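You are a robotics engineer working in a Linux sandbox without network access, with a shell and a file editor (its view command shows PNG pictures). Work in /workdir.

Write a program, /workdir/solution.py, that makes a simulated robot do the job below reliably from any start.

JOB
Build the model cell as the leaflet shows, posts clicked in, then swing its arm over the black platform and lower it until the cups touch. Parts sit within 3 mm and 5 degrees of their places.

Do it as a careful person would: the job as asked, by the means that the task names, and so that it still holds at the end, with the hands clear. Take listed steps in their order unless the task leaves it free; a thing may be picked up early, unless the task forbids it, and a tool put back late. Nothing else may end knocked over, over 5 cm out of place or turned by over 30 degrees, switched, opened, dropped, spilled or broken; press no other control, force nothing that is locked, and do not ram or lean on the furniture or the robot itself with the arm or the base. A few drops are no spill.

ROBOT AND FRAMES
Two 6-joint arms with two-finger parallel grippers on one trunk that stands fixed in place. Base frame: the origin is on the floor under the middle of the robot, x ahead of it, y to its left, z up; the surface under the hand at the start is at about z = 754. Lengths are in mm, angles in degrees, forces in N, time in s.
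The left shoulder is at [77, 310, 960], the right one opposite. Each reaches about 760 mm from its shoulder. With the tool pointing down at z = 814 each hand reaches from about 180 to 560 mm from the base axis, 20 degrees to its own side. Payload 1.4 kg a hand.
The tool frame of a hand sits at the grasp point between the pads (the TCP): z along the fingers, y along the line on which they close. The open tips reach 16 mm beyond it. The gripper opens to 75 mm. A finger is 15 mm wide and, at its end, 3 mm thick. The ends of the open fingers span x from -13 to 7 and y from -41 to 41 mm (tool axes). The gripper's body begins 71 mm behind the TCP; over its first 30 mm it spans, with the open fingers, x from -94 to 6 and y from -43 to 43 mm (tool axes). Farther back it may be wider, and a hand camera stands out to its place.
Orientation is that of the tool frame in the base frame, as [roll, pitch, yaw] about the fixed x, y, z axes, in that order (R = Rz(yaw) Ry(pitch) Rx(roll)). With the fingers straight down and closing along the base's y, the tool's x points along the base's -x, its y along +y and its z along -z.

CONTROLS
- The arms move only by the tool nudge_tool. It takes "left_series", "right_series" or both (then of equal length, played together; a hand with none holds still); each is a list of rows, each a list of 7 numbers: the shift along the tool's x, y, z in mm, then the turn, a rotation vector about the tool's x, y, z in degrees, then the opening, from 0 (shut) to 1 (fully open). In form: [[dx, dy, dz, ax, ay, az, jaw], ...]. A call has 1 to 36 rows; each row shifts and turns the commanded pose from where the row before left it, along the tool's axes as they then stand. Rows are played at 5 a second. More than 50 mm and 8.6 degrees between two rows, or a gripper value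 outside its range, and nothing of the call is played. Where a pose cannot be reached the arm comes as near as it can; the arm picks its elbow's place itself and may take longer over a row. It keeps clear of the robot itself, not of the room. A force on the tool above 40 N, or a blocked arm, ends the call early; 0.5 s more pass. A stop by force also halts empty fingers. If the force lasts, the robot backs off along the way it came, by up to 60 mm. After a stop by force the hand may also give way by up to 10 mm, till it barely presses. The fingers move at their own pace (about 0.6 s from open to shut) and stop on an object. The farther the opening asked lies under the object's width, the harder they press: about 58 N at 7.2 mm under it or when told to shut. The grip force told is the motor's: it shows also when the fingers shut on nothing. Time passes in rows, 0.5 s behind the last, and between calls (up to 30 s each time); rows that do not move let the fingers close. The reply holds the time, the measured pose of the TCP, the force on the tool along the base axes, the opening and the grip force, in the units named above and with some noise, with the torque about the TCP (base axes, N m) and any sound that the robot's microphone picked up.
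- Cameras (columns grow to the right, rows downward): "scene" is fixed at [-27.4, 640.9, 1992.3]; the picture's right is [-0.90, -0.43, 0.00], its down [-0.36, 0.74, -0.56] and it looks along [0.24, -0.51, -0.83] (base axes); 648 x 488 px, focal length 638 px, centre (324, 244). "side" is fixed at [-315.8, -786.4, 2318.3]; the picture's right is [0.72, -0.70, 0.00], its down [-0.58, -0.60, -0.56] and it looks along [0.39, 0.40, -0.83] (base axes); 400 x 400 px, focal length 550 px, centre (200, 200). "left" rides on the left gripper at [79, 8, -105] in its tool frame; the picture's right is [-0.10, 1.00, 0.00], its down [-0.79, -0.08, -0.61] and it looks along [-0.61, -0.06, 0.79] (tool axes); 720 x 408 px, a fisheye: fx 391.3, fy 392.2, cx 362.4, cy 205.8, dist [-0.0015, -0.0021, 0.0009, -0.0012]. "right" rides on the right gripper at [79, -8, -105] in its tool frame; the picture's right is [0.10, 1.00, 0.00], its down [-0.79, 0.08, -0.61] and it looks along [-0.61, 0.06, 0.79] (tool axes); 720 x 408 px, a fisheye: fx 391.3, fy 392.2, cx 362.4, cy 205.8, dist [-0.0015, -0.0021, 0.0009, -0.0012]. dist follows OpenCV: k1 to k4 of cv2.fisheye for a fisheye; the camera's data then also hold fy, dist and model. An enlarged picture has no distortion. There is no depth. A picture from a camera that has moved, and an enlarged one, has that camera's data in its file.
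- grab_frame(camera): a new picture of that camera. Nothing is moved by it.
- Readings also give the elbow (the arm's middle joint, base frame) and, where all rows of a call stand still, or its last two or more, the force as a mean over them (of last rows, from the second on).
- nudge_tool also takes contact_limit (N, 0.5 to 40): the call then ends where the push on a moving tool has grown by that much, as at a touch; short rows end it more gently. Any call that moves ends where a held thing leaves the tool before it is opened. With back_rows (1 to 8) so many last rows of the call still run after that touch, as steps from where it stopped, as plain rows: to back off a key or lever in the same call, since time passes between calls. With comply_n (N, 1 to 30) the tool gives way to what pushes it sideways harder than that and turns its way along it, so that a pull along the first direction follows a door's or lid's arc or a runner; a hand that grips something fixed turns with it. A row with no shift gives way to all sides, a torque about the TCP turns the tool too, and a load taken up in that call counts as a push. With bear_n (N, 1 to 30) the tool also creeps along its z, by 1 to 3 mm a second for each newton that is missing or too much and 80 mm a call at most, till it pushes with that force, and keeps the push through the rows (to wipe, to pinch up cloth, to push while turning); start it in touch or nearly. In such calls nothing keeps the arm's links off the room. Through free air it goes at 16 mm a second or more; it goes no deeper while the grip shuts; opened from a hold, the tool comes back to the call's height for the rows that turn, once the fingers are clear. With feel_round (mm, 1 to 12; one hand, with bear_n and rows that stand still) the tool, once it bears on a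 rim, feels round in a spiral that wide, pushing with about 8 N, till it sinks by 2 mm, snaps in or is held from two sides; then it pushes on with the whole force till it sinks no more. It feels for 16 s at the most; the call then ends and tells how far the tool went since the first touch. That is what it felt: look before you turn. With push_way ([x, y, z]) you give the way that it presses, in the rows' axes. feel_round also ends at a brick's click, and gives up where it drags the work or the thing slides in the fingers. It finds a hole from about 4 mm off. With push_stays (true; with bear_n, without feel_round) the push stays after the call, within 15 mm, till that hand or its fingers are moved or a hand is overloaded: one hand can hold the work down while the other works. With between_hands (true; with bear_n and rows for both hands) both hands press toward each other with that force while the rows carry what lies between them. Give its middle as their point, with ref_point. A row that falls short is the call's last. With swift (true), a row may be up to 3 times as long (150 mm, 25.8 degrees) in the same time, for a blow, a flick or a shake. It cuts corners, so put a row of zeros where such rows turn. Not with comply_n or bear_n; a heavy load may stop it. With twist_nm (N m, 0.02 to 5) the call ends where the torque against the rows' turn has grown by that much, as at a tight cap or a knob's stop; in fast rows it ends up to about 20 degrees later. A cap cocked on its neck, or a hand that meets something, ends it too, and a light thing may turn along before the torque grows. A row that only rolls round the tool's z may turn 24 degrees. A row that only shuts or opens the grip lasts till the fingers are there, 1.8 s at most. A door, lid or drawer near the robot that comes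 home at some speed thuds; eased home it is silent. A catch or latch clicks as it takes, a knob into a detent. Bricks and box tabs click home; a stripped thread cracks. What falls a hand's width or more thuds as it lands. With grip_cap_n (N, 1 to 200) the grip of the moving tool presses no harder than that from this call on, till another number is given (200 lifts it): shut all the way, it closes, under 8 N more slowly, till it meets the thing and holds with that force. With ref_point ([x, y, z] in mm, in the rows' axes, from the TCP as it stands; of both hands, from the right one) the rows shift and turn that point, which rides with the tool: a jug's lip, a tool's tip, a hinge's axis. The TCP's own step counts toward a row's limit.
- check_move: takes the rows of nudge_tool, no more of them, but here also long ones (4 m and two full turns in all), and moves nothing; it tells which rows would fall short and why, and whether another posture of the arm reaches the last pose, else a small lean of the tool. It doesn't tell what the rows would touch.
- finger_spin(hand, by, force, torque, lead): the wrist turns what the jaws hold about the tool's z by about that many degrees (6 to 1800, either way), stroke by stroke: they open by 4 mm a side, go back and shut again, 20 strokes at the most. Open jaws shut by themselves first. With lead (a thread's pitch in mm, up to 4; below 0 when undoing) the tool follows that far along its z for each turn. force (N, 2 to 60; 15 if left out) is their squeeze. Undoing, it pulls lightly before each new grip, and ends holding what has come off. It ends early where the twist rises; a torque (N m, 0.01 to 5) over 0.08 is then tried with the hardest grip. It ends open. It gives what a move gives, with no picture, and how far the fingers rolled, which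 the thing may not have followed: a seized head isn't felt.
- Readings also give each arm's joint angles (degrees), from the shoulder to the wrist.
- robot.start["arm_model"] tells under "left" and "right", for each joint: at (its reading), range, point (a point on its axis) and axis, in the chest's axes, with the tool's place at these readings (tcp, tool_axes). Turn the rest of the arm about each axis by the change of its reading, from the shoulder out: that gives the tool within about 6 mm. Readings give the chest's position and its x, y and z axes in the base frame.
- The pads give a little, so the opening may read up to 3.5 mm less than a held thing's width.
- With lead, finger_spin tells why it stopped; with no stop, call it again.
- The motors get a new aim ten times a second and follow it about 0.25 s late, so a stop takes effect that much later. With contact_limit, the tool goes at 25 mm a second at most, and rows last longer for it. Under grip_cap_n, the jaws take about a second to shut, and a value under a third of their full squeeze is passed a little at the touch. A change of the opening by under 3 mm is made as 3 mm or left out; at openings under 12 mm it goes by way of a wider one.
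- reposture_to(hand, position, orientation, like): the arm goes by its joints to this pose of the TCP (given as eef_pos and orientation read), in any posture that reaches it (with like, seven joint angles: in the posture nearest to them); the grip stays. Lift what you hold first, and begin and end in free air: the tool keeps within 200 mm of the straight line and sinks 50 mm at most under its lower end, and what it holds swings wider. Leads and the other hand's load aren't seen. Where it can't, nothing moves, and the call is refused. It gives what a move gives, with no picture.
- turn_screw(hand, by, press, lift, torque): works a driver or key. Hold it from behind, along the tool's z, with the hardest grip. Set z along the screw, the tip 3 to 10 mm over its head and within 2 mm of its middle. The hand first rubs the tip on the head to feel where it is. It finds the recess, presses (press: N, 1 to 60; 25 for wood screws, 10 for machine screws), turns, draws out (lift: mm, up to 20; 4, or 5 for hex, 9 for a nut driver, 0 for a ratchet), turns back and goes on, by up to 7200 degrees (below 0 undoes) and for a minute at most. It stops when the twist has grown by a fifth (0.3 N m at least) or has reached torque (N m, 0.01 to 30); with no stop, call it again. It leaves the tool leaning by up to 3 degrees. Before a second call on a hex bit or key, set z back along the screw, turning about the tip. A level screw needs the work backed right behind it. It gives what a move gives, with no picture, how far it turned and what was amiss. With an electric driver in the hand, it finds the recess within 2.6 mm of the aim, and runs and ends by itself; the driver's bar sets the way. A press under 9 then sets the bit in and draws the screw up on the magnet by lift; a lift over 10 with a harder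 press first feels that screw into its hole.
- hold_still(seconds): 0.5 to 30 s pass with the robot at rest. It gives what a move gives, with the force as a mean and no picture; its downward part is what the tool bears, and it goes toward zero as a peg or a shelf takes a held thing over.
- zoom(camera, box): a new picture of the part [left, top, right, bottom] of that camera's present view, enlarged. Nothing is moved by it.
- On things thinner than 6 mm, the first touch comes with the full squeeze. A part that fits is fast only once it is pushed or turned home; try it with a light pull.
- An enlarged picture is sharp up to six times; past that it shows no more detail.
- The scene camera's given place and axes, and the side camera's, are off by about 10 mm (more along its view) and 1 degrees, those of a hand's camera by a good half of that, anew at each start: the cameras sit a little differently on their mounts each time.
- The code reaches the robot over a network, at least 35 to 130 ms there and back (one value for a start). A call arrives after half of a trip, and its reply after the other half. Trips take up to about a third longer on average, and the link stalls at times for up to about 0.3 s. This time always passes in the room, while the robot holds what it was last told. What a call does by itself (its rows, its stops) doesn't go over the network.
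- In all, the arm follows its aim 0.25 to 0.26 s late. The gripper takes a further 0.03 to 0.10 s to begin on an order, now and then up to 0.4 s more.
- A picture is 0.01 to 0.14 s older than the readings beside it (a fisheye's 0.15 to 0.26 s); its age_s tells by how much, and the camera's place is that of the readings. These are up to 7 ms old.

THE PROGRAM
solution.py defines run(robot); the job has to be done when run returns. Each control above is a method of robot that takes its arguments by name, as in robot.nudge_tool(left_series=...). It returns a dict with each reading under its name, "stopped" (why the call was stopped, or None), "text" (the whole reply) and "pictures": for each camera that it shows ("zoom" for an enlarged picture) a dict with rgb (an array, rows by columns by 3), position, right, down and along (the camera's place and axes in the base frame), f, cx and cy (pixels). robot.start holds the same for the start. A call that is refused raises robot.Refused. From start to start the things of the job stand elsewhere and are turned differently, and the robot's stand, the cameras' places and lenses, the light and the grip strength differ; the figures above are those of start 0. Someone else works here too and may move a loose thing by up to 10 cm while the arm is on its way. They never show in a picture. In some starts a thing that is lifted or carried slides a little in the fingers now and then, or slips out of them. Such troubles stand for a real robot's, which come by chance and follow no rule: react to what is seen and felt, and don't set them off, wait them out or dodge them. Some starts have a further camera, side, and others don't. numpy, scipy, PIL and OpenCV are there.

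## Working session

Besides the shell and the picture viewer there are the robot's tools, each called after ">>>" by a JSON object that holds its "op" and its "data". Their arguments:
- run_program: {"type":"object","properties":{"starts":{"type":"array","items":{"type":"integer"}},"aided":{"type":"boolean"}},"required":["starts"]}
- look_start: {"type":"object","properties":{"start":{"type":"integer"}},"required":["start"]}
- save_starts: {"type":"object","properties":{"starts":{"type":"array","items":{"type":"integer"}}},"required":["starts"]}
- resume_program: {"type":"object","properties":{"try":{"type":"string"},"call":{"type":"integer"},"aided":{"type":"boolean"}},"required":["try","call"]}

Start 0 reads:
time_s: 0.0
left_eef_pos: [272.3, 447.1, 1007.8]
left_orientation: [179.3, 0.1, -179.8]
left_force: [0.2, 0.3, 0.5]
left_moment: [0.0, -0.01, 0.02]
left_grip_width: 75.0
left_grip_force: 0.1
left_joint angles: [-29.6, 5.0, 0.0, 93.0, 81.6, 90.5, -29.4]
left_elbow: [97.0, 320.9, 1222.9]
right_eef_pos: [308.2, -126.2, 967.8]
right_orientation: [179.9, -0.2, -179.9]
right_force: [-1.1, -1.1, -0.3]
right_moment: [0.0, 0.02, -0.02]
right_grip_width: 75.0
right_grip_force: 0.0
right_joint angles: [30.7, 15.0, 0.0, 90.3, 74.8, 89.8, 30.6]
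right_elbow: [136.0, -255.1, 1215.1]
chest position: [0.0, -0.0, 960.0]
chest axes: [[1.0, 0.0, 0.0], [0.0, 1.0, 0.0], [0.0, 0.0, 1.0]]
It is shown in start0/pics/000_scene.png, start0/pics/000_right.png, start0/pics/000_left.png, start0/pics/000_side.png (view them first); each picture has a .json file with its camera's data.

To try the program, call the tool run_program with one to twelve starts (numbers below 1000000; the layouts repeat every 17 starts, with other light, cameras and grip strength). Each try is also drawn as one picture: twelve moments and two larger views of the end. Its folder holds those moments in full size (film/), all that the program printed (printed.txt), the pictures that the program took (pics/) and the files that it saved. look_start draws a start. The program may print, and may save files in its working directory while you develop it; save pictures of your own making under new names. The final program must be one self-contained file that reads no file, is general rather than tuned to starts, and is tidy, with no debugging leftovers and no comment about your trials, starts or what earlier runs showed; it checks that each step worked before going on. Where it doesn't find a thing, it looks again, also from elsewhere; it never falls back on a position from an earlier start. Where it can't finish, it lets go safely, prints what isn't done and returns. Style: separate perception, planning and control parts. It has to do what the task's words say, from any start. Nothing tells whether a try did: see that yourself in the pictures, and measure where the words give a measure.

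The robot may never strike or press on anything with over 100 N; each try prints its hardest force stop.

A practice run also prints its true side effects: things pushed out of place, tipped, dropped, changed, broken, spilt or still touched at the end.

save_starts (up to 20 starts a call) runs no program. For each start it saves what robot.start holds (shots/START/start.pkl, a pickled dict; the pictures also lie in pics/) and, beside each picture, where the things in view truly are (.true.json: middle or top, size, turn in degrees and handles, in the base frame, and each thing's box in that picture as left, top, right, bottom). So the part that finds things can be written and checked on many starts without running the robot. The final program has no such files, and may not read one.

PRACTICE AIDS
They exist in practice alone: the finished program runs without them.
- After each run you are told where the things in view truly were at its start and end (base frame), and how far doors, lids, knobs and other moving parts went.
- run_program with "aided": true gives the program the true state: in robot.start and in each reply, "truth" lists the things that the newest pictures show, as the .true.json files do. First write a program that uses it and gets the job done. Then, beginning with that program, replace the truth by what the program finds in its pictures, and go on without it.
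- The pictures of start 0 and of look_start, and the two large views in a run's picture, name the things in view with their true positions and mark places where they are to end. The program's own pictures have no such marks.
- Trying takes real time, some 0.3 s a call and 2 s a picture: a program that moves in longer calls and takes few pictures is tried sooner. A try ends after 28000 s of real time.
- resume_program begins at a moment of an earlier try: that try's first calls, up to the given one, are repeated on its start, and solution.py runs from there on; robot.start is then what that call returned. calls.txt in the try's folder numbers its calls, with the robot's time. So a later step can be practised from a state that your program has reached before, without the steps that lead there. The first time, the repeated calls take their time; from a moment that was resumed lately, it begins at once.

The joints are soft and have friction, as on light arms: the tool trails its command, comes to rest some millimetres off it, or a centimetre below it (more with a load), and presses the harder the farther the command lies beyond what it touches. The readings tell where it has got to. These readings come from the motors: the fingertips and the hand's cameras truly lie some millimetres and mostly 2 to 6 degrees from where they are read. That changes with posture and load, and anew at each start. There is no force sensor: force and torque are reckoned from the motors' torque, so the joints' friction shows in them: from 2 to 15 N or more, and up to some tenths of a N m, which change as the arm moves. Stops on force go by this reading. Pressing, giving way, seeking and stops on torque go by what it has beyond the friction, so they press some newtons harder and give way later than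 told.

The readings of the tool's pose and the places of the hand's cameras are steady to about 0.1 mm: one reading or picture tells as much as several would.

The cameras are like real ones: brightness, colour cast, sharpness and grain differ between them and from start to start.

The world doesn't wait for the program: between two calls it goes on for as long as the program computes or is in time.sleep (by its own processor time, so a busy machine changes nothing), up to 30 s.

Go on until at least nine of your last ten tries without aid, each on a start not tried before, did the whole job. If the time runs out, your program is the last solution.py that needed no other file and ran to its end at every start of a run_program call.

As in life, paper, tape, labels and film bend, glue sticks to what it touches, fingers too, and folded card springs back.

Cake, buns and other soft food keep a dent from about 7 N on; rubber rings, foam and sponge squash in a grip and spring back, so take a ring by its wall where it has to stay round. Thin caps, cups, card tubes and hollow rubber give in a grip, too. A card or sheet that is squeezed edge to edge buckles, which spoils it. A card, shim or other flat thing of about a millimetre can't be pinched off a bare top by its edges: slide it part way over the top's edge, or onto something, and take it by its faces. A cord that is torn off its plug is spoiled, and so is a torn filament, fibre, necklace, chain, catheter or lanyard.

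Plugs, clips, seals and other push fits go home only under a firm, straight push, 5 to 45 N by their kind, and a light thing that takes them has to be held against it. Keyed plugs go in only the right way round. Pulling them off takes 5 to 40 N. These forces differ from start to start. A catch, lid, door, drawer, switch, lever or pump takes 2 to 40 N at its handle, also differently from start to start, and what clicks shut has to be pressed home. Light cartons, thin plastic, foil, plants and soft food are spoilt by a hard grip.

```bash
cd /workdir; ls -laR . | head -50; cat start0/pics/*.json; nproc; free -g; python3 -V
```

```text
.:
total 16
drwxr-xr-x  4 agent agent 4096 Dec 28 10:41 .
drwxr-xr-x 22 root  root  4096 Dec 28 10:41 ..
drwxr-xr-x  2 agent agent 4096 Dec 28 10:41 pics
drwxr-xr-x  3 agent agent 4096 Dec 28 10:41 start0

./pics:
total 8
drwxr-xr-x 2 agent agent 4096 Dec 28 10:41 .
drwxr-xr-x 4 agent agent 4096 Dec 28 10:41 ..

./start0:
total 12
drwxr-xr-x 3 agent agent 4096 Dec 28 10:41 .
drwxr-xr-x 4 agent agent 4096 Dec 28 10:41 ..
drwxr-xr-x 2 agent agent 4096 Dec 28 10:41 pics

./start0/pics:
total 1484
drwxr-xr-x 2 agent agent   4096 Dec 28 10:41 .
drwxr-xr-x 3 agent agent   4096 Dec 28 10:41 ..
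-rw-r--r-- 1 agent agent    273 Jan  1  1970 000_left.json
-rw-r--r-- 1 agent agent 350223 Jan  1  1970 000_left.png
-rw-r--r-- 1 agent agent    275 Jan  1  1970 000_right.json
-rw-r--r-- 1 agent agent 385077 Jan  1  1970 000_right.png
-rw-r--r-- 1 agent agent    193 Jan  1  1970 000_scene.json
-rw-r--r-- 1 agent agent 525375 Jan  1  1970 000_scene.png
-rw-r--r-- 1 agent agent    198 Jan  1  1970 000_side.json
-rw-r--r-- 1 agent agent 222545 Jan  1  1970 000_side.png
{"position": [192.8, 453.2, 1112.2], "right": [0.0929, 0.9956, 0.0114], "down": [0.787, -0.0804, 0.6117], "along": [0.6099, -0.0479, -0.791], "f": 391.3, "cx": 362.4, "cy": 205.8, "fy": 392.2, "dist": [-0.0015, -0.0021, 0.0009, -0.0012], "model": "fisheye", "age_s": 0.202}{"position": [229.9, -133.7, 1073.9], "right": [-0.0996, 0.9951, 0.0026], "down": [0.7896, 0.0775, 0.6086], "along": [0.6054, 0.0627, -0.7935], "f": 391.3, "cx": 362.4, "cy": 205.8, "fy": 392.2, "dist": [-0.0015, -0.0021, 0.0009, -0.0012], "model": "fisheye", "age_s": 0.168}{"position": [-27.4, 640.9, 1992.3], "right": [-0.9004, -0.435, 0.0], "down": [-0.36, 0.745, -0.5615], "along": [0.2443, -0.5056, -0.8275], "f": 637.5, "cx": 324.0, "cy": 244.0, "age_s": 0.029}{"position": [-315.8, -786.4, 2318.3], "right": [0.7162, -0.6979, 0.0], "down": [-0.5804, -0.5956, -0.5553], "along": [0.3875, 0.3977, -0.8317], "f": 549.5, "cx": 200.0, "cy": 200.0, "age_s": 0.042}2
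               total        used        free      shared  buff/cache   available
Mem:               3           0           3           0           0           3
Swap:              0           0           0
Python 3.13.15
```

View /workdir/start0/pics/000_scene.png

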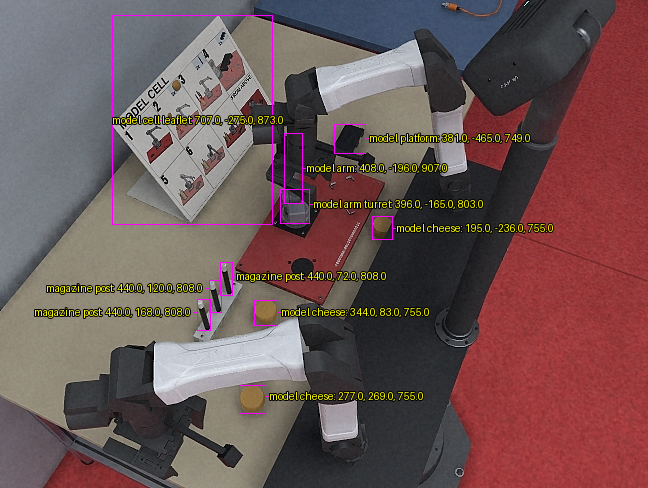

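View /workdir/start0/pics/000_right.png

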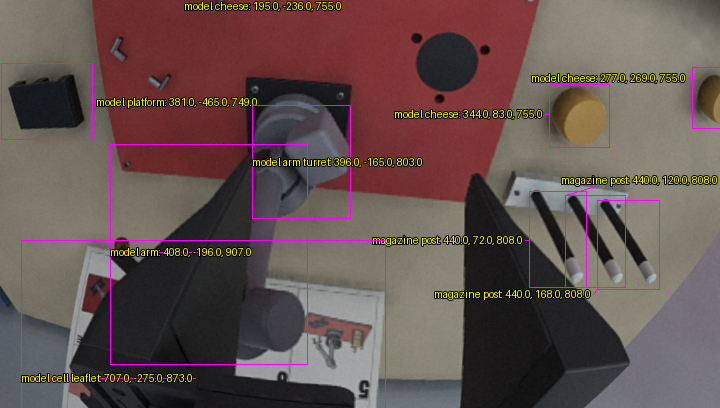

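View /workdir/start0/pics/000_left.png

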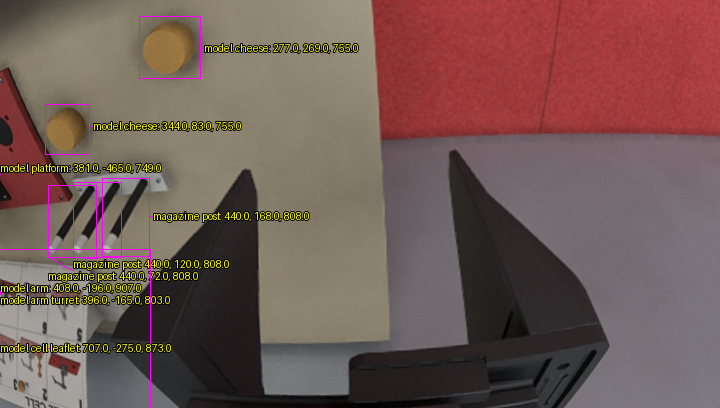

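View /workdir/start0/pics/000_side.png

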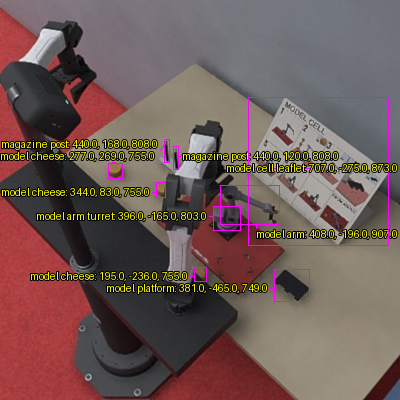

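>>> {"op": "save_starts", "data": {"starts": [0,1,2,3,4,5,6,7,8,9,10,11,12,13,14,15,16]}}

```text
shots/0: start.pkl, pics/000_scene.true.json, pics/000_right.true.json, pics/000_left.true.json, pics/000_side.true.json
shots/1: start.pkl, pics/000_scene.true.json, pics/000_right.true.json, pics/000_left.true.json, pics/000_side.true.json
shots/2: start.pkl, pics/000_scene.true.json, pics/000_right.true.json, pics/000_left.true.json, pics/000_side.true.json
shots/3: start.pkl, pics/000_scene.true.json, pics/000_right.true.json, pics/000_left.true.json, pics/000_side.true.json
shots/4: start.pkl, pics/000_scene.true.json, pics/000_right.true.json, pics/000_left.true.json, pics/000_side.true.json
shots/5: start.pkl, pics/000_scene.true.json, pics/000_right.true.json, pics/000_left.true.json, pics/000_side.true.json
shots/6: start.pkl, pics/000_scene.true.json, pics/000_right.true.json, pics/000_left.true.json, pics/000_side.true.json
shots/7: start.pkl, pics/000_scene.true.json, pics/000_right.true.json, pics/000_left.true.json, pics/000_side.true.json
shots/8: start.pkl, pics/000_scene.true.json, pics/000_right.true.json, pics/000_left.true.json, pics/000_side.true.json
shots/9: start.pkl, pics/000_scene.true.json, pics/000_right.true.json, pics/000_left.true.json, pics/000_side.true.json
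shots/10: start.pkl, pics/000_scene.true.json, pics/000_right.true.json, pics/000_left.true.json, pics/000_side.true.json
shots/11: start.pkl, pics/000_scene.true.json, pics/000_right.true.json, pics/000_left.true.json, pics/000_side.true.json
shots/12: start.pkl, pics/000_scene.true.json, pics/000_right.true.json, pics/000_left.true.json, pics/000_side.true.json
shots/13: start.pkl, pics/000_scene.true.json, pics/000_right.true.json, pics/000_left.true.json, pics/000_side.true.json
shots/14: start.pkl, pics/000_scene.true.json, pics/000_right.true.json, pics/000_left.true.json, pics/000_side.true.json
shots/15: start.pkl, pics/000_scene.true.json, pics/000_right.true.json, pics/000_left.true.json, pics/000_side.true.json
shots/16: start.pkl, pics/000_scene.true.json, pics/000_right.true.json, pics/000_left.true.json, pics/000_side.true.json
```

```bash
cd /workdir; ls -R shots | head -40; cat shots/0/pics/*scene*.true.json; python3 -c "
import pickle
d=pickle.load(open('shots/0/start.pkl','rb'))
for k,v in d.items():
    if k!='pictures': print(k, v)
"
```

```text
shots:
0
1
10
11
12
13
14
15
16
2
3
4
5
6
7
8
9

shots/0:
pics
start.pkl

shots/0/pics:
000_left.json
000_left.png
000_left.true.json
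000_right.json
000_right.png
000_right.true.json
000_scene.json
000_scene.png
000_scene.true.json
000_side.json
000_side.png
000_side.true.json

shots/1:
pics
start.pkl
{"time_s": 0.0, "things": [{"name": "model platform", "centre": [381.0, -465.0, 749.0], "size": [54.0, 96.0, 18.0], "yaw": -178.0, "tilt": 0, "foot_top_z": [740.0, 758.0], "box": [334, 124, 365, 153]}, {"name": "model cheese", "centre": [195.0, -236.0, 755.0], "size": [51.0, 51.0, 30.0], "yaw": -136.0, "tilt": 0, "foot_top_z": [740.0, 770.0], "box": [372, 216, 392, 239]}, {"name": "model cheese", "centre": [277.0, 269.0, 755.0], "size": [51.0, 51.0, 30.0], "yaw": 27.0, "tilt": 0, "foot_top_z": [740.0, 770.0], "box": [239, 385, 265, 413]}, {"name": "model cheese", "centre": [344.0, 83.0, 755.0], "size": [51.0, 51.0, 30.0], "yaw": 153.0, "tilt": 0, "foot_top_z": [740.0, 770.0], "box": [254, 300, 277, 325]}, {"name": "magazine post", "centre": [440.0, 168.0, 808.0], "size": [12.0, 12.0, 127.0], "yaw": -90.0, "tilt": 0, "foot_top_z": [744.0, 871.0], "box": [197, 299, 210, 330]}, {"name": "magazine post", "centre": [440.0, 120.0, 808.0], "size": [12.0, 12.0, 127.0], "yaw": -90.0, "tilt": 0, "foot_top_z": [744.0, 871.0], "box": [209, 280, 221, 312]}, {"name": "magazine post", "centre": [440.0, 72.0, 808.0], "size": [12.0, 12.0, 127.0], "yaw": -90.0, "tilt": 0, "foot_top_z": [744.0, 871.0], "box": [220, 262, 232, 295]}, {"name": "model arm", "centre": [408.0, -196.0, 907.0], "handles": [[434.0, -237.0, 922.0]], "moves": "turns", "axis": [-0.85, -0.53, 0.0], "pivot": [402.0, -187.0, 818.0], "now": 35.0, "shut_open": [-6.0, 40.0], "box": [284, 133, 302, 203]}, {"name": "model arm turret", "centre": [396.0, -165.0, 803.0], "moves": "turns", "axis": [0.0, 0.0, 1.0], "pivot": [395.0, -175.0, 754.0], "now": 70.0, "shut_open":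 [-25.0, 85.0], "box": [280, 189, 309, 223]}, {"name": "model cell leaflet", "centre": [707.0, -275.0, 873.0], "size": [420.0, 193.0, 265.0], "yaw": -93.0, "tilt": 0, "foot_top_z": [740.0, 1005.0], "box": [112, 15, 272, 224]}]}stopped None
text time_s: 0.0
left_eef_pos: [272.3, 447.1, 1007.8]
left_orientation: [179.3, 0.1, -179.8]
left_force: [0.2, 0.3, 0.5]
left_moment: [0.0, -0.01, 0.02]
left_grip_width: 75.0
left_grip_force: 0.1
left_joint angles: [-29.6, 5.0, 0.0, 93.0, 81.6, 90.5, -29.4]
left_elbow: [97.0, 320.9, 1222.9]
right_eef_pos: [308.2, -126.2, 967.8]
right_orientation: [179.9, -0.2, -179.9]
right_force: [-1.1, -1.1, -0.3]
right_moment: [0.0, 0.02, -0.02]
right_grip_width: 75.0
right_grip_force: 0.0
right_joint angles: [30.7, 15.0, 0.0, 90.3, 74.8, 89.8, 30.6]
right_elbow: [136.0, -255.1, 1215.1]
chest position: [0.0, -0.0, 960.0]
chest axes: [[1.0, 0.0, 0.0], [0.0, 1.0, 0.0], [0.0, 0.0, 1.0]]
time_s 0.0
left_eef_pos [272.3, 447.1, 1007.8]
left_orientation [179.3, 0.1, -179.8]
left_force [0.2, 0.3, 0.5]
left_moment [0.0, -0.01, 0.02]
left_grip_width 75.0
left_grip_force 0.1
left_joint angles [-29.6, 5.0, 0.0, 93.0, 81.6, 90.5, -29.4]
left_elbow [97.0, 320.9, 1222.9]
right_eef_pos [308.2, -126.2, 967.8]
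right_orientation [179.9, -0.2, -179.9]
right_force [-1.1, -1.1, -0.3]
right_moment [0.0, 0.02, -0.02]
right_grip_width 75.0
right_grip_force 0.0
right_joint angles [30.7, 15.0, 0.0, 90.3, 74.8, 89.8, 30.6]
right_elbow [136.0, -255.1, 1215.1]
chest position [0.0, -0.0, 960.0]
chest axes [[1.0, 0.0, 0.0], [0.0, 1.0, 0.0], [0.0, 0.0, 1.0]]
arm_model {'left': {'at': [-29.58, 5.0, 0.0, 93.03, 81.58, 90.53, -29.36], 'range': [[-148.0, 173.0], [-88.0, 118.0], [0.0, 0.0], [2.0, 175.0], [-88.0, 88.0], [2.0, 178.0], [-118.0, 118.0]], 'point': [[60.0, 300.0, -40.9], [77.4, 309.9, 0.0], [77.4, 309.9, 0.0], [97.4, 321.2, 263.0], [315.7, 445.1, 288.2], [350.5, 464.8, 214.4], [316.2, 445.8, 178.9]], 'axis': [[0.0, 0.0, -1.0], [-0.4936, 0.8697, 0.0], [0.0, 0.0, 0.0], [-0.4936, 0.8697, 0.0], [-0.4936, 0.8697, 0.0], [0.8697, 0.4936, 0.0068], [-0.0014, -0.0114, 0.9999]], 'slides': [False, False, False, False, False, False, False], 'tcp': [272.3, 447.1, 47.8], 'tool_axes': [[-1.0, -0.0038, -0.0014], [-0.0039, 0.9999, 0.0114], [0.0014, 0.0114, -0.9999]]}, 'right': {'at': [30.67, 15.01, 0.0, 90.31, 74.79, 89.78, 30.57], 'range': [[-148.0, 173.0], [-88.0, 118.0], [0.0, 0.0], [2.0, 175.0], [-88.0, 88.0], [2.0, 178.0], [-118.0, 118.0]], 'point': [[60.0, -300.0, -40.9], [77.2, -289.8, 0.0], [77.2, -289.8, 0.0], [136.0, -254.9, 255.0], [352.9, -126.3, 248.1], [386.7, -106.2, 174.0], [352.6, -126.3, 138.8]], 'axis': [[0.0, 0.0, 1.0], [-0.5101, 0.8601, 0.0], [0.0, 0.0, 0.0], [-0.5101, 0.8601, 0.0], [-0.5101, 0.8601, 0.0], [-0.8601, -0.5101, 0.002], [-0.0037, 0.0023, -1.0]], 'slides': [False, False, False, False, False, False, False], 'tcp': [308.1, -126.1, 8.0], 'tool_axes': [[-1.0, -0.0019, 0.0037], [-0.0019, 1.0, 0.0023], [-0.0037, 0.0023, -1.0]]}}
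```

```bash
cd /workdir; mkdir -p v; python3 -c "
from PIL import Image
import numpy as np
for cam in ['scene']:
  for g in range(3):
    ims=[Image.open(f'shots/{i}/pics/000_{cam}.png') for i in range(g*6,min(17,g*6+6))]
    W=Image.new('RGB',(648*3,488*2))
    for k,im in enumerate(ims): W.paste(im,((k%3)*648,(k//3)*488))
    W.save(f'v/{cam}{g}.png')
"
cat > solution.py <<'E'
def run(robot):
    r = robot.zoom(camera="scene", box=[100, 10, 290, 230])
    print({k:v for k,v in r['pictures']['zoom'].items() if k!='rgb'}, r['pictures']['zoom']['rgb'].shape)
    r = robot.zoom(camera="side", box=[245, 90, 395, 250])
    r = robot.zoom(camera="scene", box=[220, 160, 400, 320])
    r = robot.zoom(camera="side", box=[190, 170, 320, 310])
    r = robot.zoom(camera="right", box=[80, 0, 360, 200])
    r = robot.zoom(camera="right", box=[380, 0, 660, 300])
    print(r['text'])
E
```

```text
(no output)
```

>>> {"op": "run_program", "data": {"starts": [0], "aided": true}}

```text
start 0: the program ran to its end; ended at 1 s after 6 calls; force stops 0; side effects: none; picture: runs/002_start0/film.png
truly, at the start (base frame, mm): model platform middle [381.0, -465.0, 749.0], turned -178.0 degrees; model cheese middle [195.0, -236.0, 755.0], turned -136.0 degrees; model cheese middle [277.0, 269.0, 755.0], turned 27.0 degrees; model cheese middle [344.0, 83.0, 755.0], turned 153.0 degrees; magazine post middle [440.0, 168.0, 808.0], turned -90.0 degrees; magazine post middle [440.0, 120.0, 808.0], turned -90.0 degrees; magazine post middle [440.0, 72.0, 808.0], turned -90.0 degrees; model arm middle [408.0, -196.0, 907.0], turned to 35.0 degrees (shut -6.0, open 40.0); model arm turret middle [396.0, -165.0, 803.0], turned to 70.0 degrees (shut -25.0, open 85.0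); model cell leaflet middle [707.0, -275.0, 873.0], turned -93.0 degrees
truly, at the end (base frame, mm): model platform middle [381.0, -465.0, 749.0], turned -178.0 degrees; model cheese middle [195.0, -236.0, 755.0], turned -136.0 degrees; model cheese middle [277.0, 269.0, 755.0], turned 27.0 degrees; model cheese middle [344.0, 83.0, 755.0], turned 153.0 degrees; magazine post middle [440.0, 168.0, 808.0], turned -90.0 degrees; magazine post middle [440.0, 120.0, 808.0], turned -90.0 degrees; magazine post middle [440.0, 72.0, 808.0], turned -90.0 degrees; model arm middle [408.0, -196.0, 907.0], turned to 35.0 degrees (shut -6.0, open 40.0); model arm turret middle [396.0, -165.0, 803.0], turned to 70.0 degrees (shut -25.0, open 85.0); model cell leaflet middle [707.0, -275.0, 873.0], turned -93.0 degrees
truly, parts that move: model arm turns from -6 (shut) to 40 (open) degrees: 35 at the start, 35 to 35 on the way, 35 at the end; model arm turret turns from -25 (shut) to 85 (open) degrees: 70 at the start, 70 to 70 on the way, 70 at the end
{'position': array([ -27.4,  640.9, 1992.3]), 'right': array([-0.9004, -0.435 ,  0.    ]), 'down': array([-0.36  ,  0.745 , -0.5615]), 'along': array([ 0.2443, -0.5056, -0.8275]), 'f': 1414.1, 'cx': 610.1, 'cy': 519.1, 'age_s': 0.029} (488, 648, 3)
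1.73 times; it has an f, cx and cy of its own
```

View /workdir/v/scene0.png

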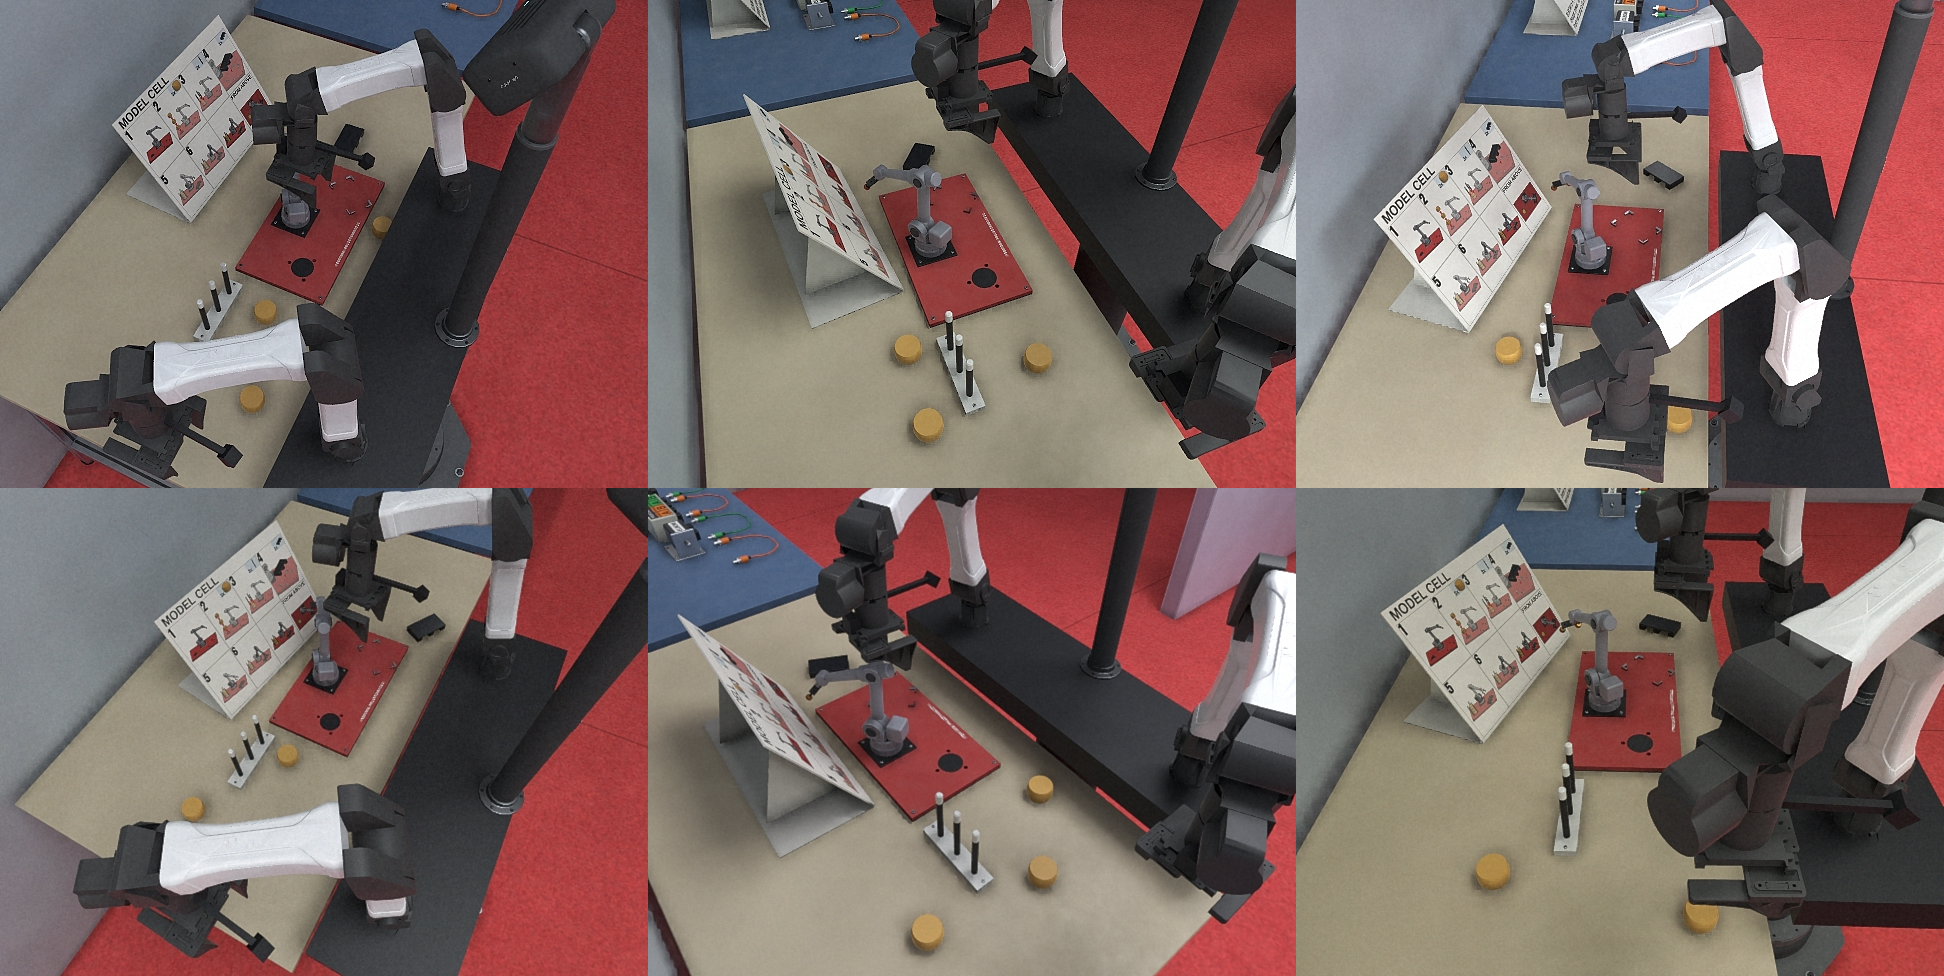

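```bash
cd /workdir; ls -R runs/002_start0; cat runs/002_start0/calls.txt
```

```text
runs/002_start0:
calls.txt
film
film.png
pics
printed.txt
solution.py

runs/002_start0/film:
00_0s.png
01_0s.png
02_0s.png
03_0s.png
04_0s.png
05_0s.png
06_1s.png
07_1s.png
08_1s.png
09_1s.png
10_1s.png
11_1s.png

runs/002_start0/pics:
000_left.json
000_left.png
000_right.json
000_right.png
000_scene.json
000_scene.png
000_side.json
000_side.png
001_zoom.json
001_zoom.png
002_zoom.json
002_zoom.png
003_zoom.json
003_zoom.png
004_zoom.json
004_zoom.png
005_zoom.json
005_zoom.png
006_zoom.json
006_zoom.png
1 0.1 s zoom
2 0.2 s zoom
3 0.3 s zoom
4 0.5 s zoom
5 0.6 s zoom
6 0.7 s zoom
```

View /workdir/v/scene1.png

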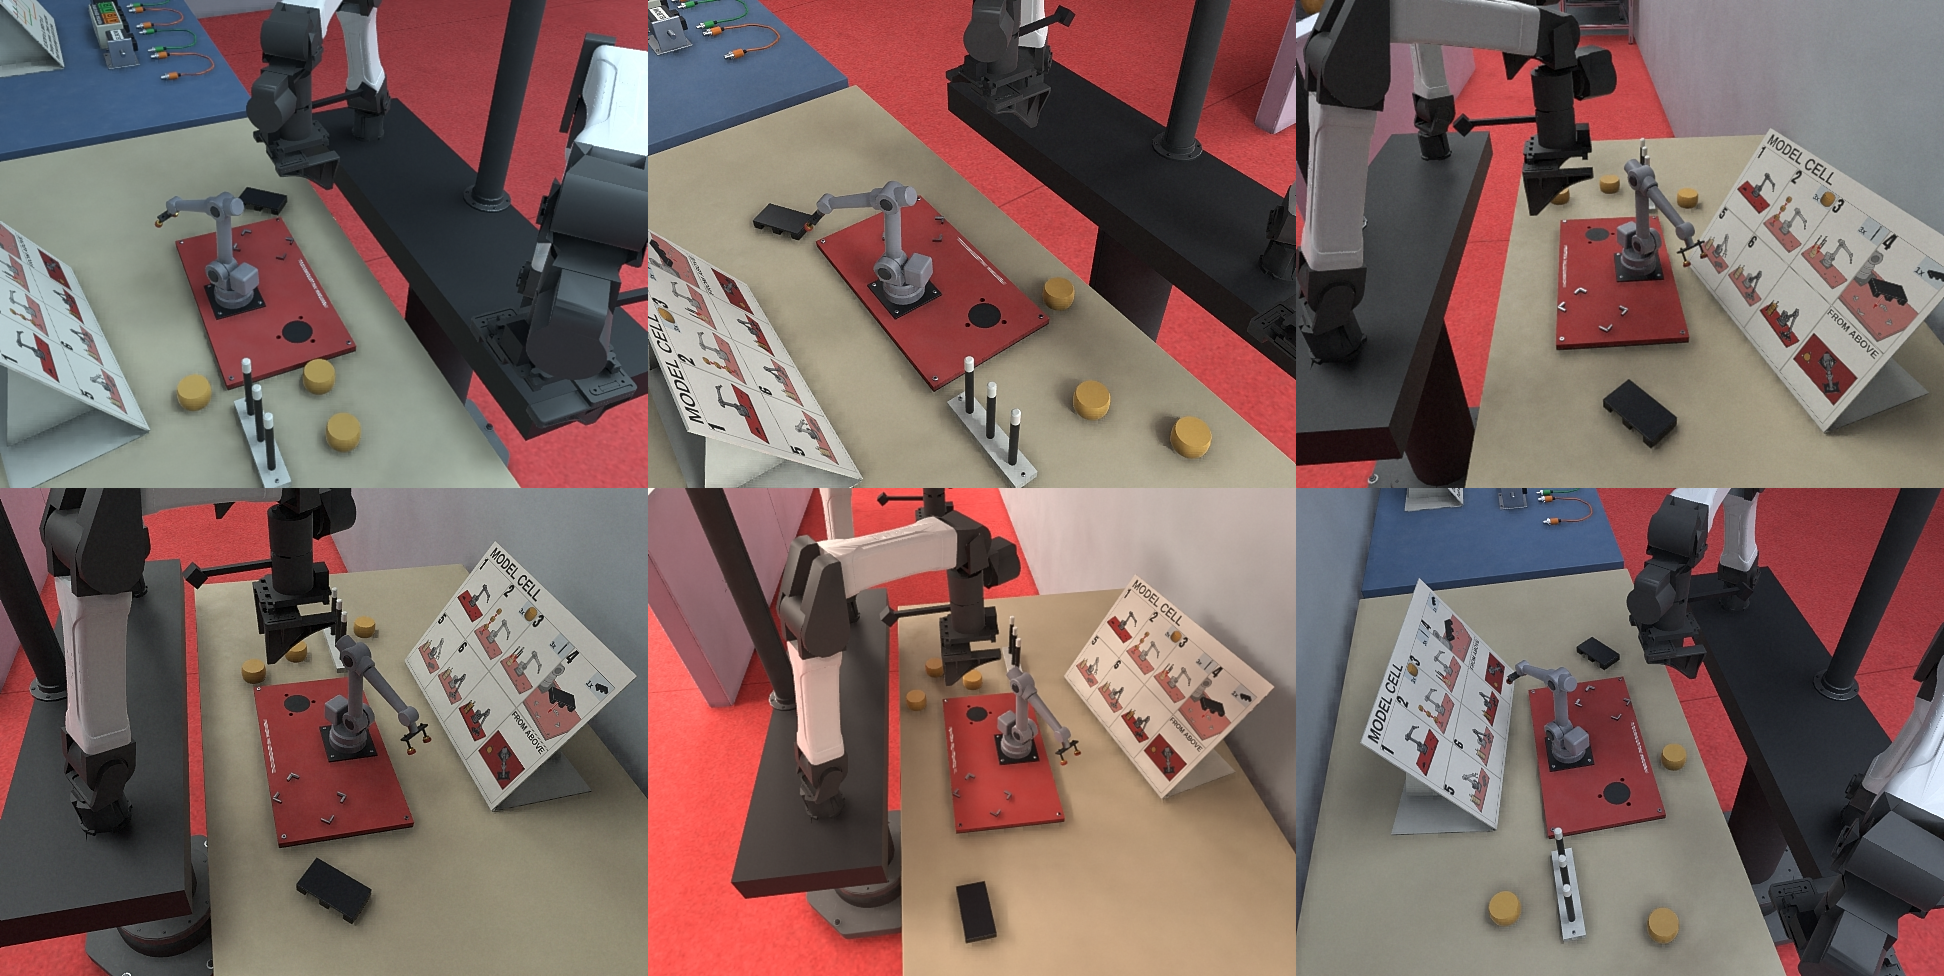

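View /workdir/v/scene2.png

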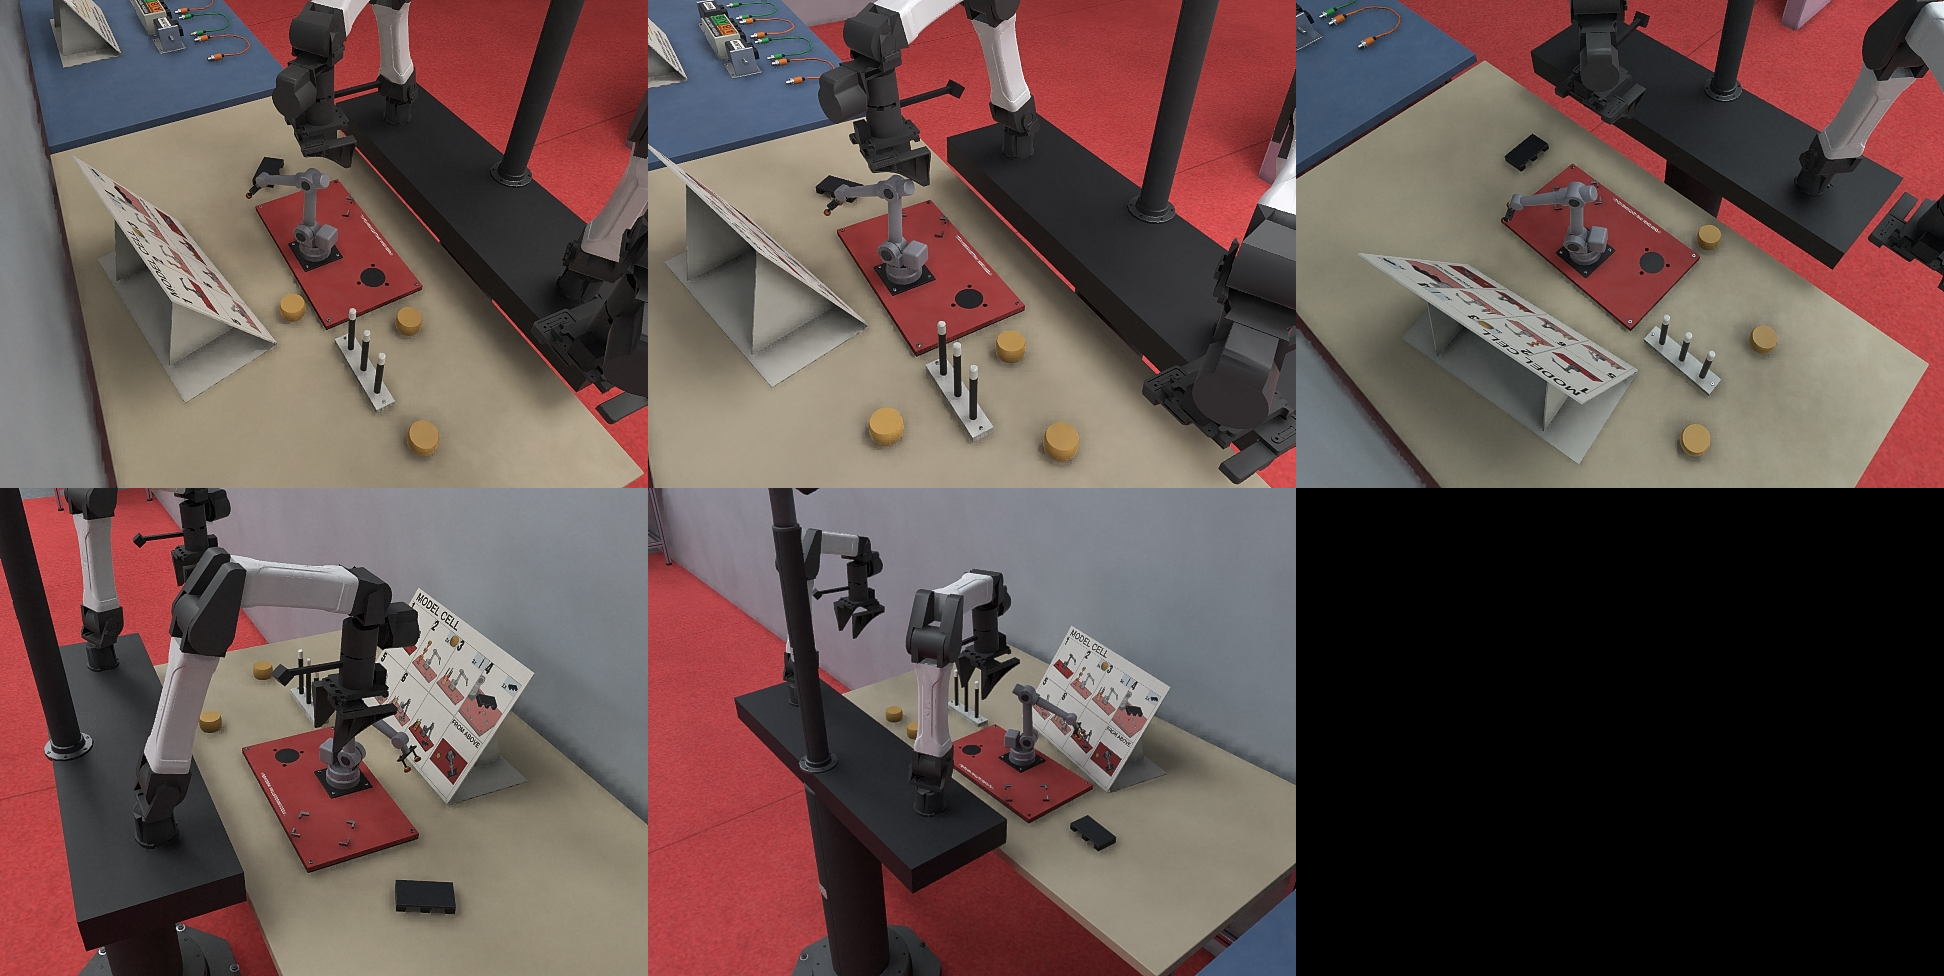

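```bash
cd /workdir; cat > solution.py <<'E'
import numpy as np
def run(robot):
    for cam in ('scene','side'):
        if cam not in robot.start['pictures']: continue
        p=robot.start['pictures'][cam]
        t=[x for x in robot.start['truth'] if 'leaflet' in x['name']] if isinstance(robot.start['truth'],list) else None
        print(robot.start['truth'] if not t else t)
        c=np.array(t[0]['centre']); yaw=np.radians(t[0]['yaw'])
        ex=np.array([np.cos(yaw),np.sin(yaw),0]); ey=np.array([-np.sin(yaw),np.cos(yaw),0])
        def pr(P):
            d=P-p['position']; return np.array([d@p['right'],d@p['down']])/(d@p['along'])*p['f']+[p['cx'],p['cy']]
        for sx in (-1,0,1):
            for sz in (-1,1):
                cc=c+ex*sx*130+np.array([0,0,sz*60])+ey*sz*35-ey*20
                u=pr(cc); s=np.linalg.norm(pr(cc+np.array(p['right'])*120)-u)
                robot.zoom(camera=cam,box=[int(u[0]-s),int(u[1]-s*.8),int(u[0]+s),int(u[1]+s*.8)])
        break
E
```

```text
(no output)
```

>>> {"op": "run_program", "data": {"starts": [8,9], "aided": true}}

```text
start 8: the program crashed; ended at 0 s after 6 calls; force stops 0; side effects: none; picture: runs/003_start8/film.png
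truly, at the start (base frame, mm): model platform middle [462.0, -356.0, 749.0], turned 40.0 degrees; model cheese middle [335.0, 272.0, 755.0], turned -42.0 degrees; model cheese middle [459.0, 315.0, 755.0], turned -61.0 degrees; model cheese middle [640.0, 230.0, 755.0], turned 53.0 degrees; magazine post middle [540.0, 318.0, 808.0], turned -90.0 degrees; magazine post middle [540.0, 270.0, 808.0], turned -90.0 degrees; magazine post middle [540.0, 222.0, 808.0], turned -90.0 degrees; model arm middle [508.0, -46.0, 907.0], turned to 35.0 degrees (shut -6.0, open 40.0); model arm turret middle [496.0, -15.0, 803.0], turned to 70.0 degrees (shut -25.0, open 85.0); model cell leaflet middle [745.0, -177.0, 873.0], turned -74.0 degrees
truly, at the end (base frame, mm): model platform middle [462.0, -356.0, 749.0], turned 40.0 degrees; model cheese middle [335.0, 272.0, 755.0], turned -42.0 degrees; model cheese middle [459.0, 315.0, 755.0], turned -61.0 degrees; model cheese middle [640.0, 230.0, 755.0], turned 53.0 degrees; magazine post middle [540.0, 318.0, 808.0], turned -90.0 degrees; magazine post middle [540.0, 270.0, 808.0], turned -90.0 degrees; magazine post middle [540.0, 222.0, 808.0], turned -90.0 degrees; model arm middle [508.0, -46.0, 907.0], turned to 35.0 degrees (shut -6.0, open 40.0); model arm turret middle [496.0, -15.0, 803.0], turned to 70.0 degrees (shut -25.0, open 85.0); model cell leaflet middle [745.0, -177.0, 873.0], turned -74.0 degrees
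truly, parts that move: model arm turns from -6 (shut) to 40 (open) degrees: 35 at the start, 35 to 35 on the way, 35 at the end; model arm turret turns from -25 (shut) to 85 (open) degrees: 70 at the start, 70 to 70 on the way, 70 at the end
[{'name': 'model cell leaflet', 'centre': [745.0, -177.0, 873.0], 'size': [420.0, 193.0, 265.0], 'yaw': -74.0, 'tilt': 0, 'foot_top_z': [740.0, 1005.0]}]
Traceback (most recent call last):
  File "solution.py", line 16, in run
    robot.zoom(camera=cam,box=[int(u[0]-s),int(u[1]-s*.8),int(u[0]+s),int(u[1]+s*.8)])
    ~~~~~~~~~~^^^^^^^^^^^^^^^^^^^^^^^^^^^^^^^^^^^^^^^^^^^^^^^^^^^^^^^^^^^^^^^^^^^^^^^^
Refused: 669 is not a number from 0 to 648

start 9: the program crashed; ended at 0 s after 6 calls; force stops 0; side effects: none; picture: runs/003_start9/film.png
truly, at the start (base frame, mm): model platform middle [358.0, -409.0, 749.0], turned 46.0 degrees; model cheese middle [568.0, 231.0, 755.0], turned 18.0 degrees; model cheese middle [395.0, 167.0, 755.0], turned -136.0 degrees; model cheese middle [296.0, 110.0, 755.0], turned 142.0 degrees; magazine post middle [490.0, 218.0, 808.0], turned -90.0 degrees; magazine post middle [490.0, 170.0, 808.0], turned -90.0 degrees; magazine post middle [490.0, 122.0, 808.0], turned -90.0 degrees; model arm middle [458.0, -146.0, 907.0], turned to 35.0 degrees (shut -6.0, open 40.0); model arm turret middle [446.0, -115.0, 803.0], turned to 70.0 degrees (shut -25.0, open 85.0); model cell leaflet middle [733.0, -100.0, 873.0], turned -87.0 degrees
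truly, at the end (base frame, mm): model platform middle [358.0, -409.0, 749.0], turned 46.0 degrees; model cheese middle [568.0, 231.0, 755.0], turned 18.0 degrees; model cheese middle [395.0, 167.0, 755.0], turned -136.0 degrees; model cheese middle [296.0, 110.0, 755.0], turned 142.0 degrees; magazine post middle [490.0, 218.0, 808.0], turned -90.0 degrees; magazine post middle [490.0, 170.0, 808.0], turned -90.0 degrees; magazine post middle [490.0, 122.0, 808.0], turned -90.0 degrees; model arm middle [458.0, -146.0, 907.0], turned to 35.0 degrees (shut -6.0, open 40.0); model arm turret middle [446.0, -115.0, 803.0], turned to 70.0 degrees (shut -25.0, open 85.0); model cell leaflet middle [733.0, -100.0, 873.0], turned -87.0 degrees
truly, parts that move: model arm turns from -6 (shut) to 40 (open) degrees: 35 at the start, 35 to 35 on the way, 35 at the end; model arm turret turns from -25 (shut) to 85 (open) degrees: 70 at the start, 70 to 70 on the way, 70 at the end
[{'name': 'model cell leaflet', 'centre': [733.0, -100.0, 873.0], 'size': [420.0, 193.0, 265.0], 'yaw': -87.0, 'tilt': 0, 'foot_top_z': [740.0, 1005.0]}]
Traceback (most recent call last):
  File "solution.py", line 16, in run
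    robot.zoom(camera=cam,box=[int(u[0]-s),int(u[1]-s*.8),int(u[0]+s),int(u[1]+s*.8)])
    ~~~~~~~~~~^^^^^^^^^^^^^^^^^^^^^^^^^^^^^^^^^^^^^^^^^^^^^^^^^^^^^^^^^^^^^^^^^^^^^^^^
Refused: 659 is not a number from 0 to 648
```

```bash
cd /workdir; cat > mont.py <<'E'
import sys
from PIL import Image, ImageDraw
out=sys.argv[1]; cols=int(sys.argv[2]); sc=float(sys.argv[3]); fs=sys.argv[4:]
ims=[Image.open(f).convert('RGB') for f in fs]
ims=[i.resize((int(i.width*sc),int(i.height*sc)),Image.LANCZOS) if sc!=1 else i for i in ims]
w=max(i.width for i in ims); h=max(i.height for i in ims)
W=Image.new('RGB',(w*cols,h*((len(ims)+cols-1)//cols)))
for k,im in enumerate(ims):
    W.paste(im,((k%cols)*w,(k//cols)*h))
    ImageDraw.Draw(W).text(((k%cols)*w+3,(k//cols)*h+3),'/'.join(fs[k].split('/')[-3::2]),fill=(0,255,0))
W.save(out)
E
python3 mont.py v/a.png 3 1 runs/003_start8/pics/*zoom.png
```

```text
(no output)
```

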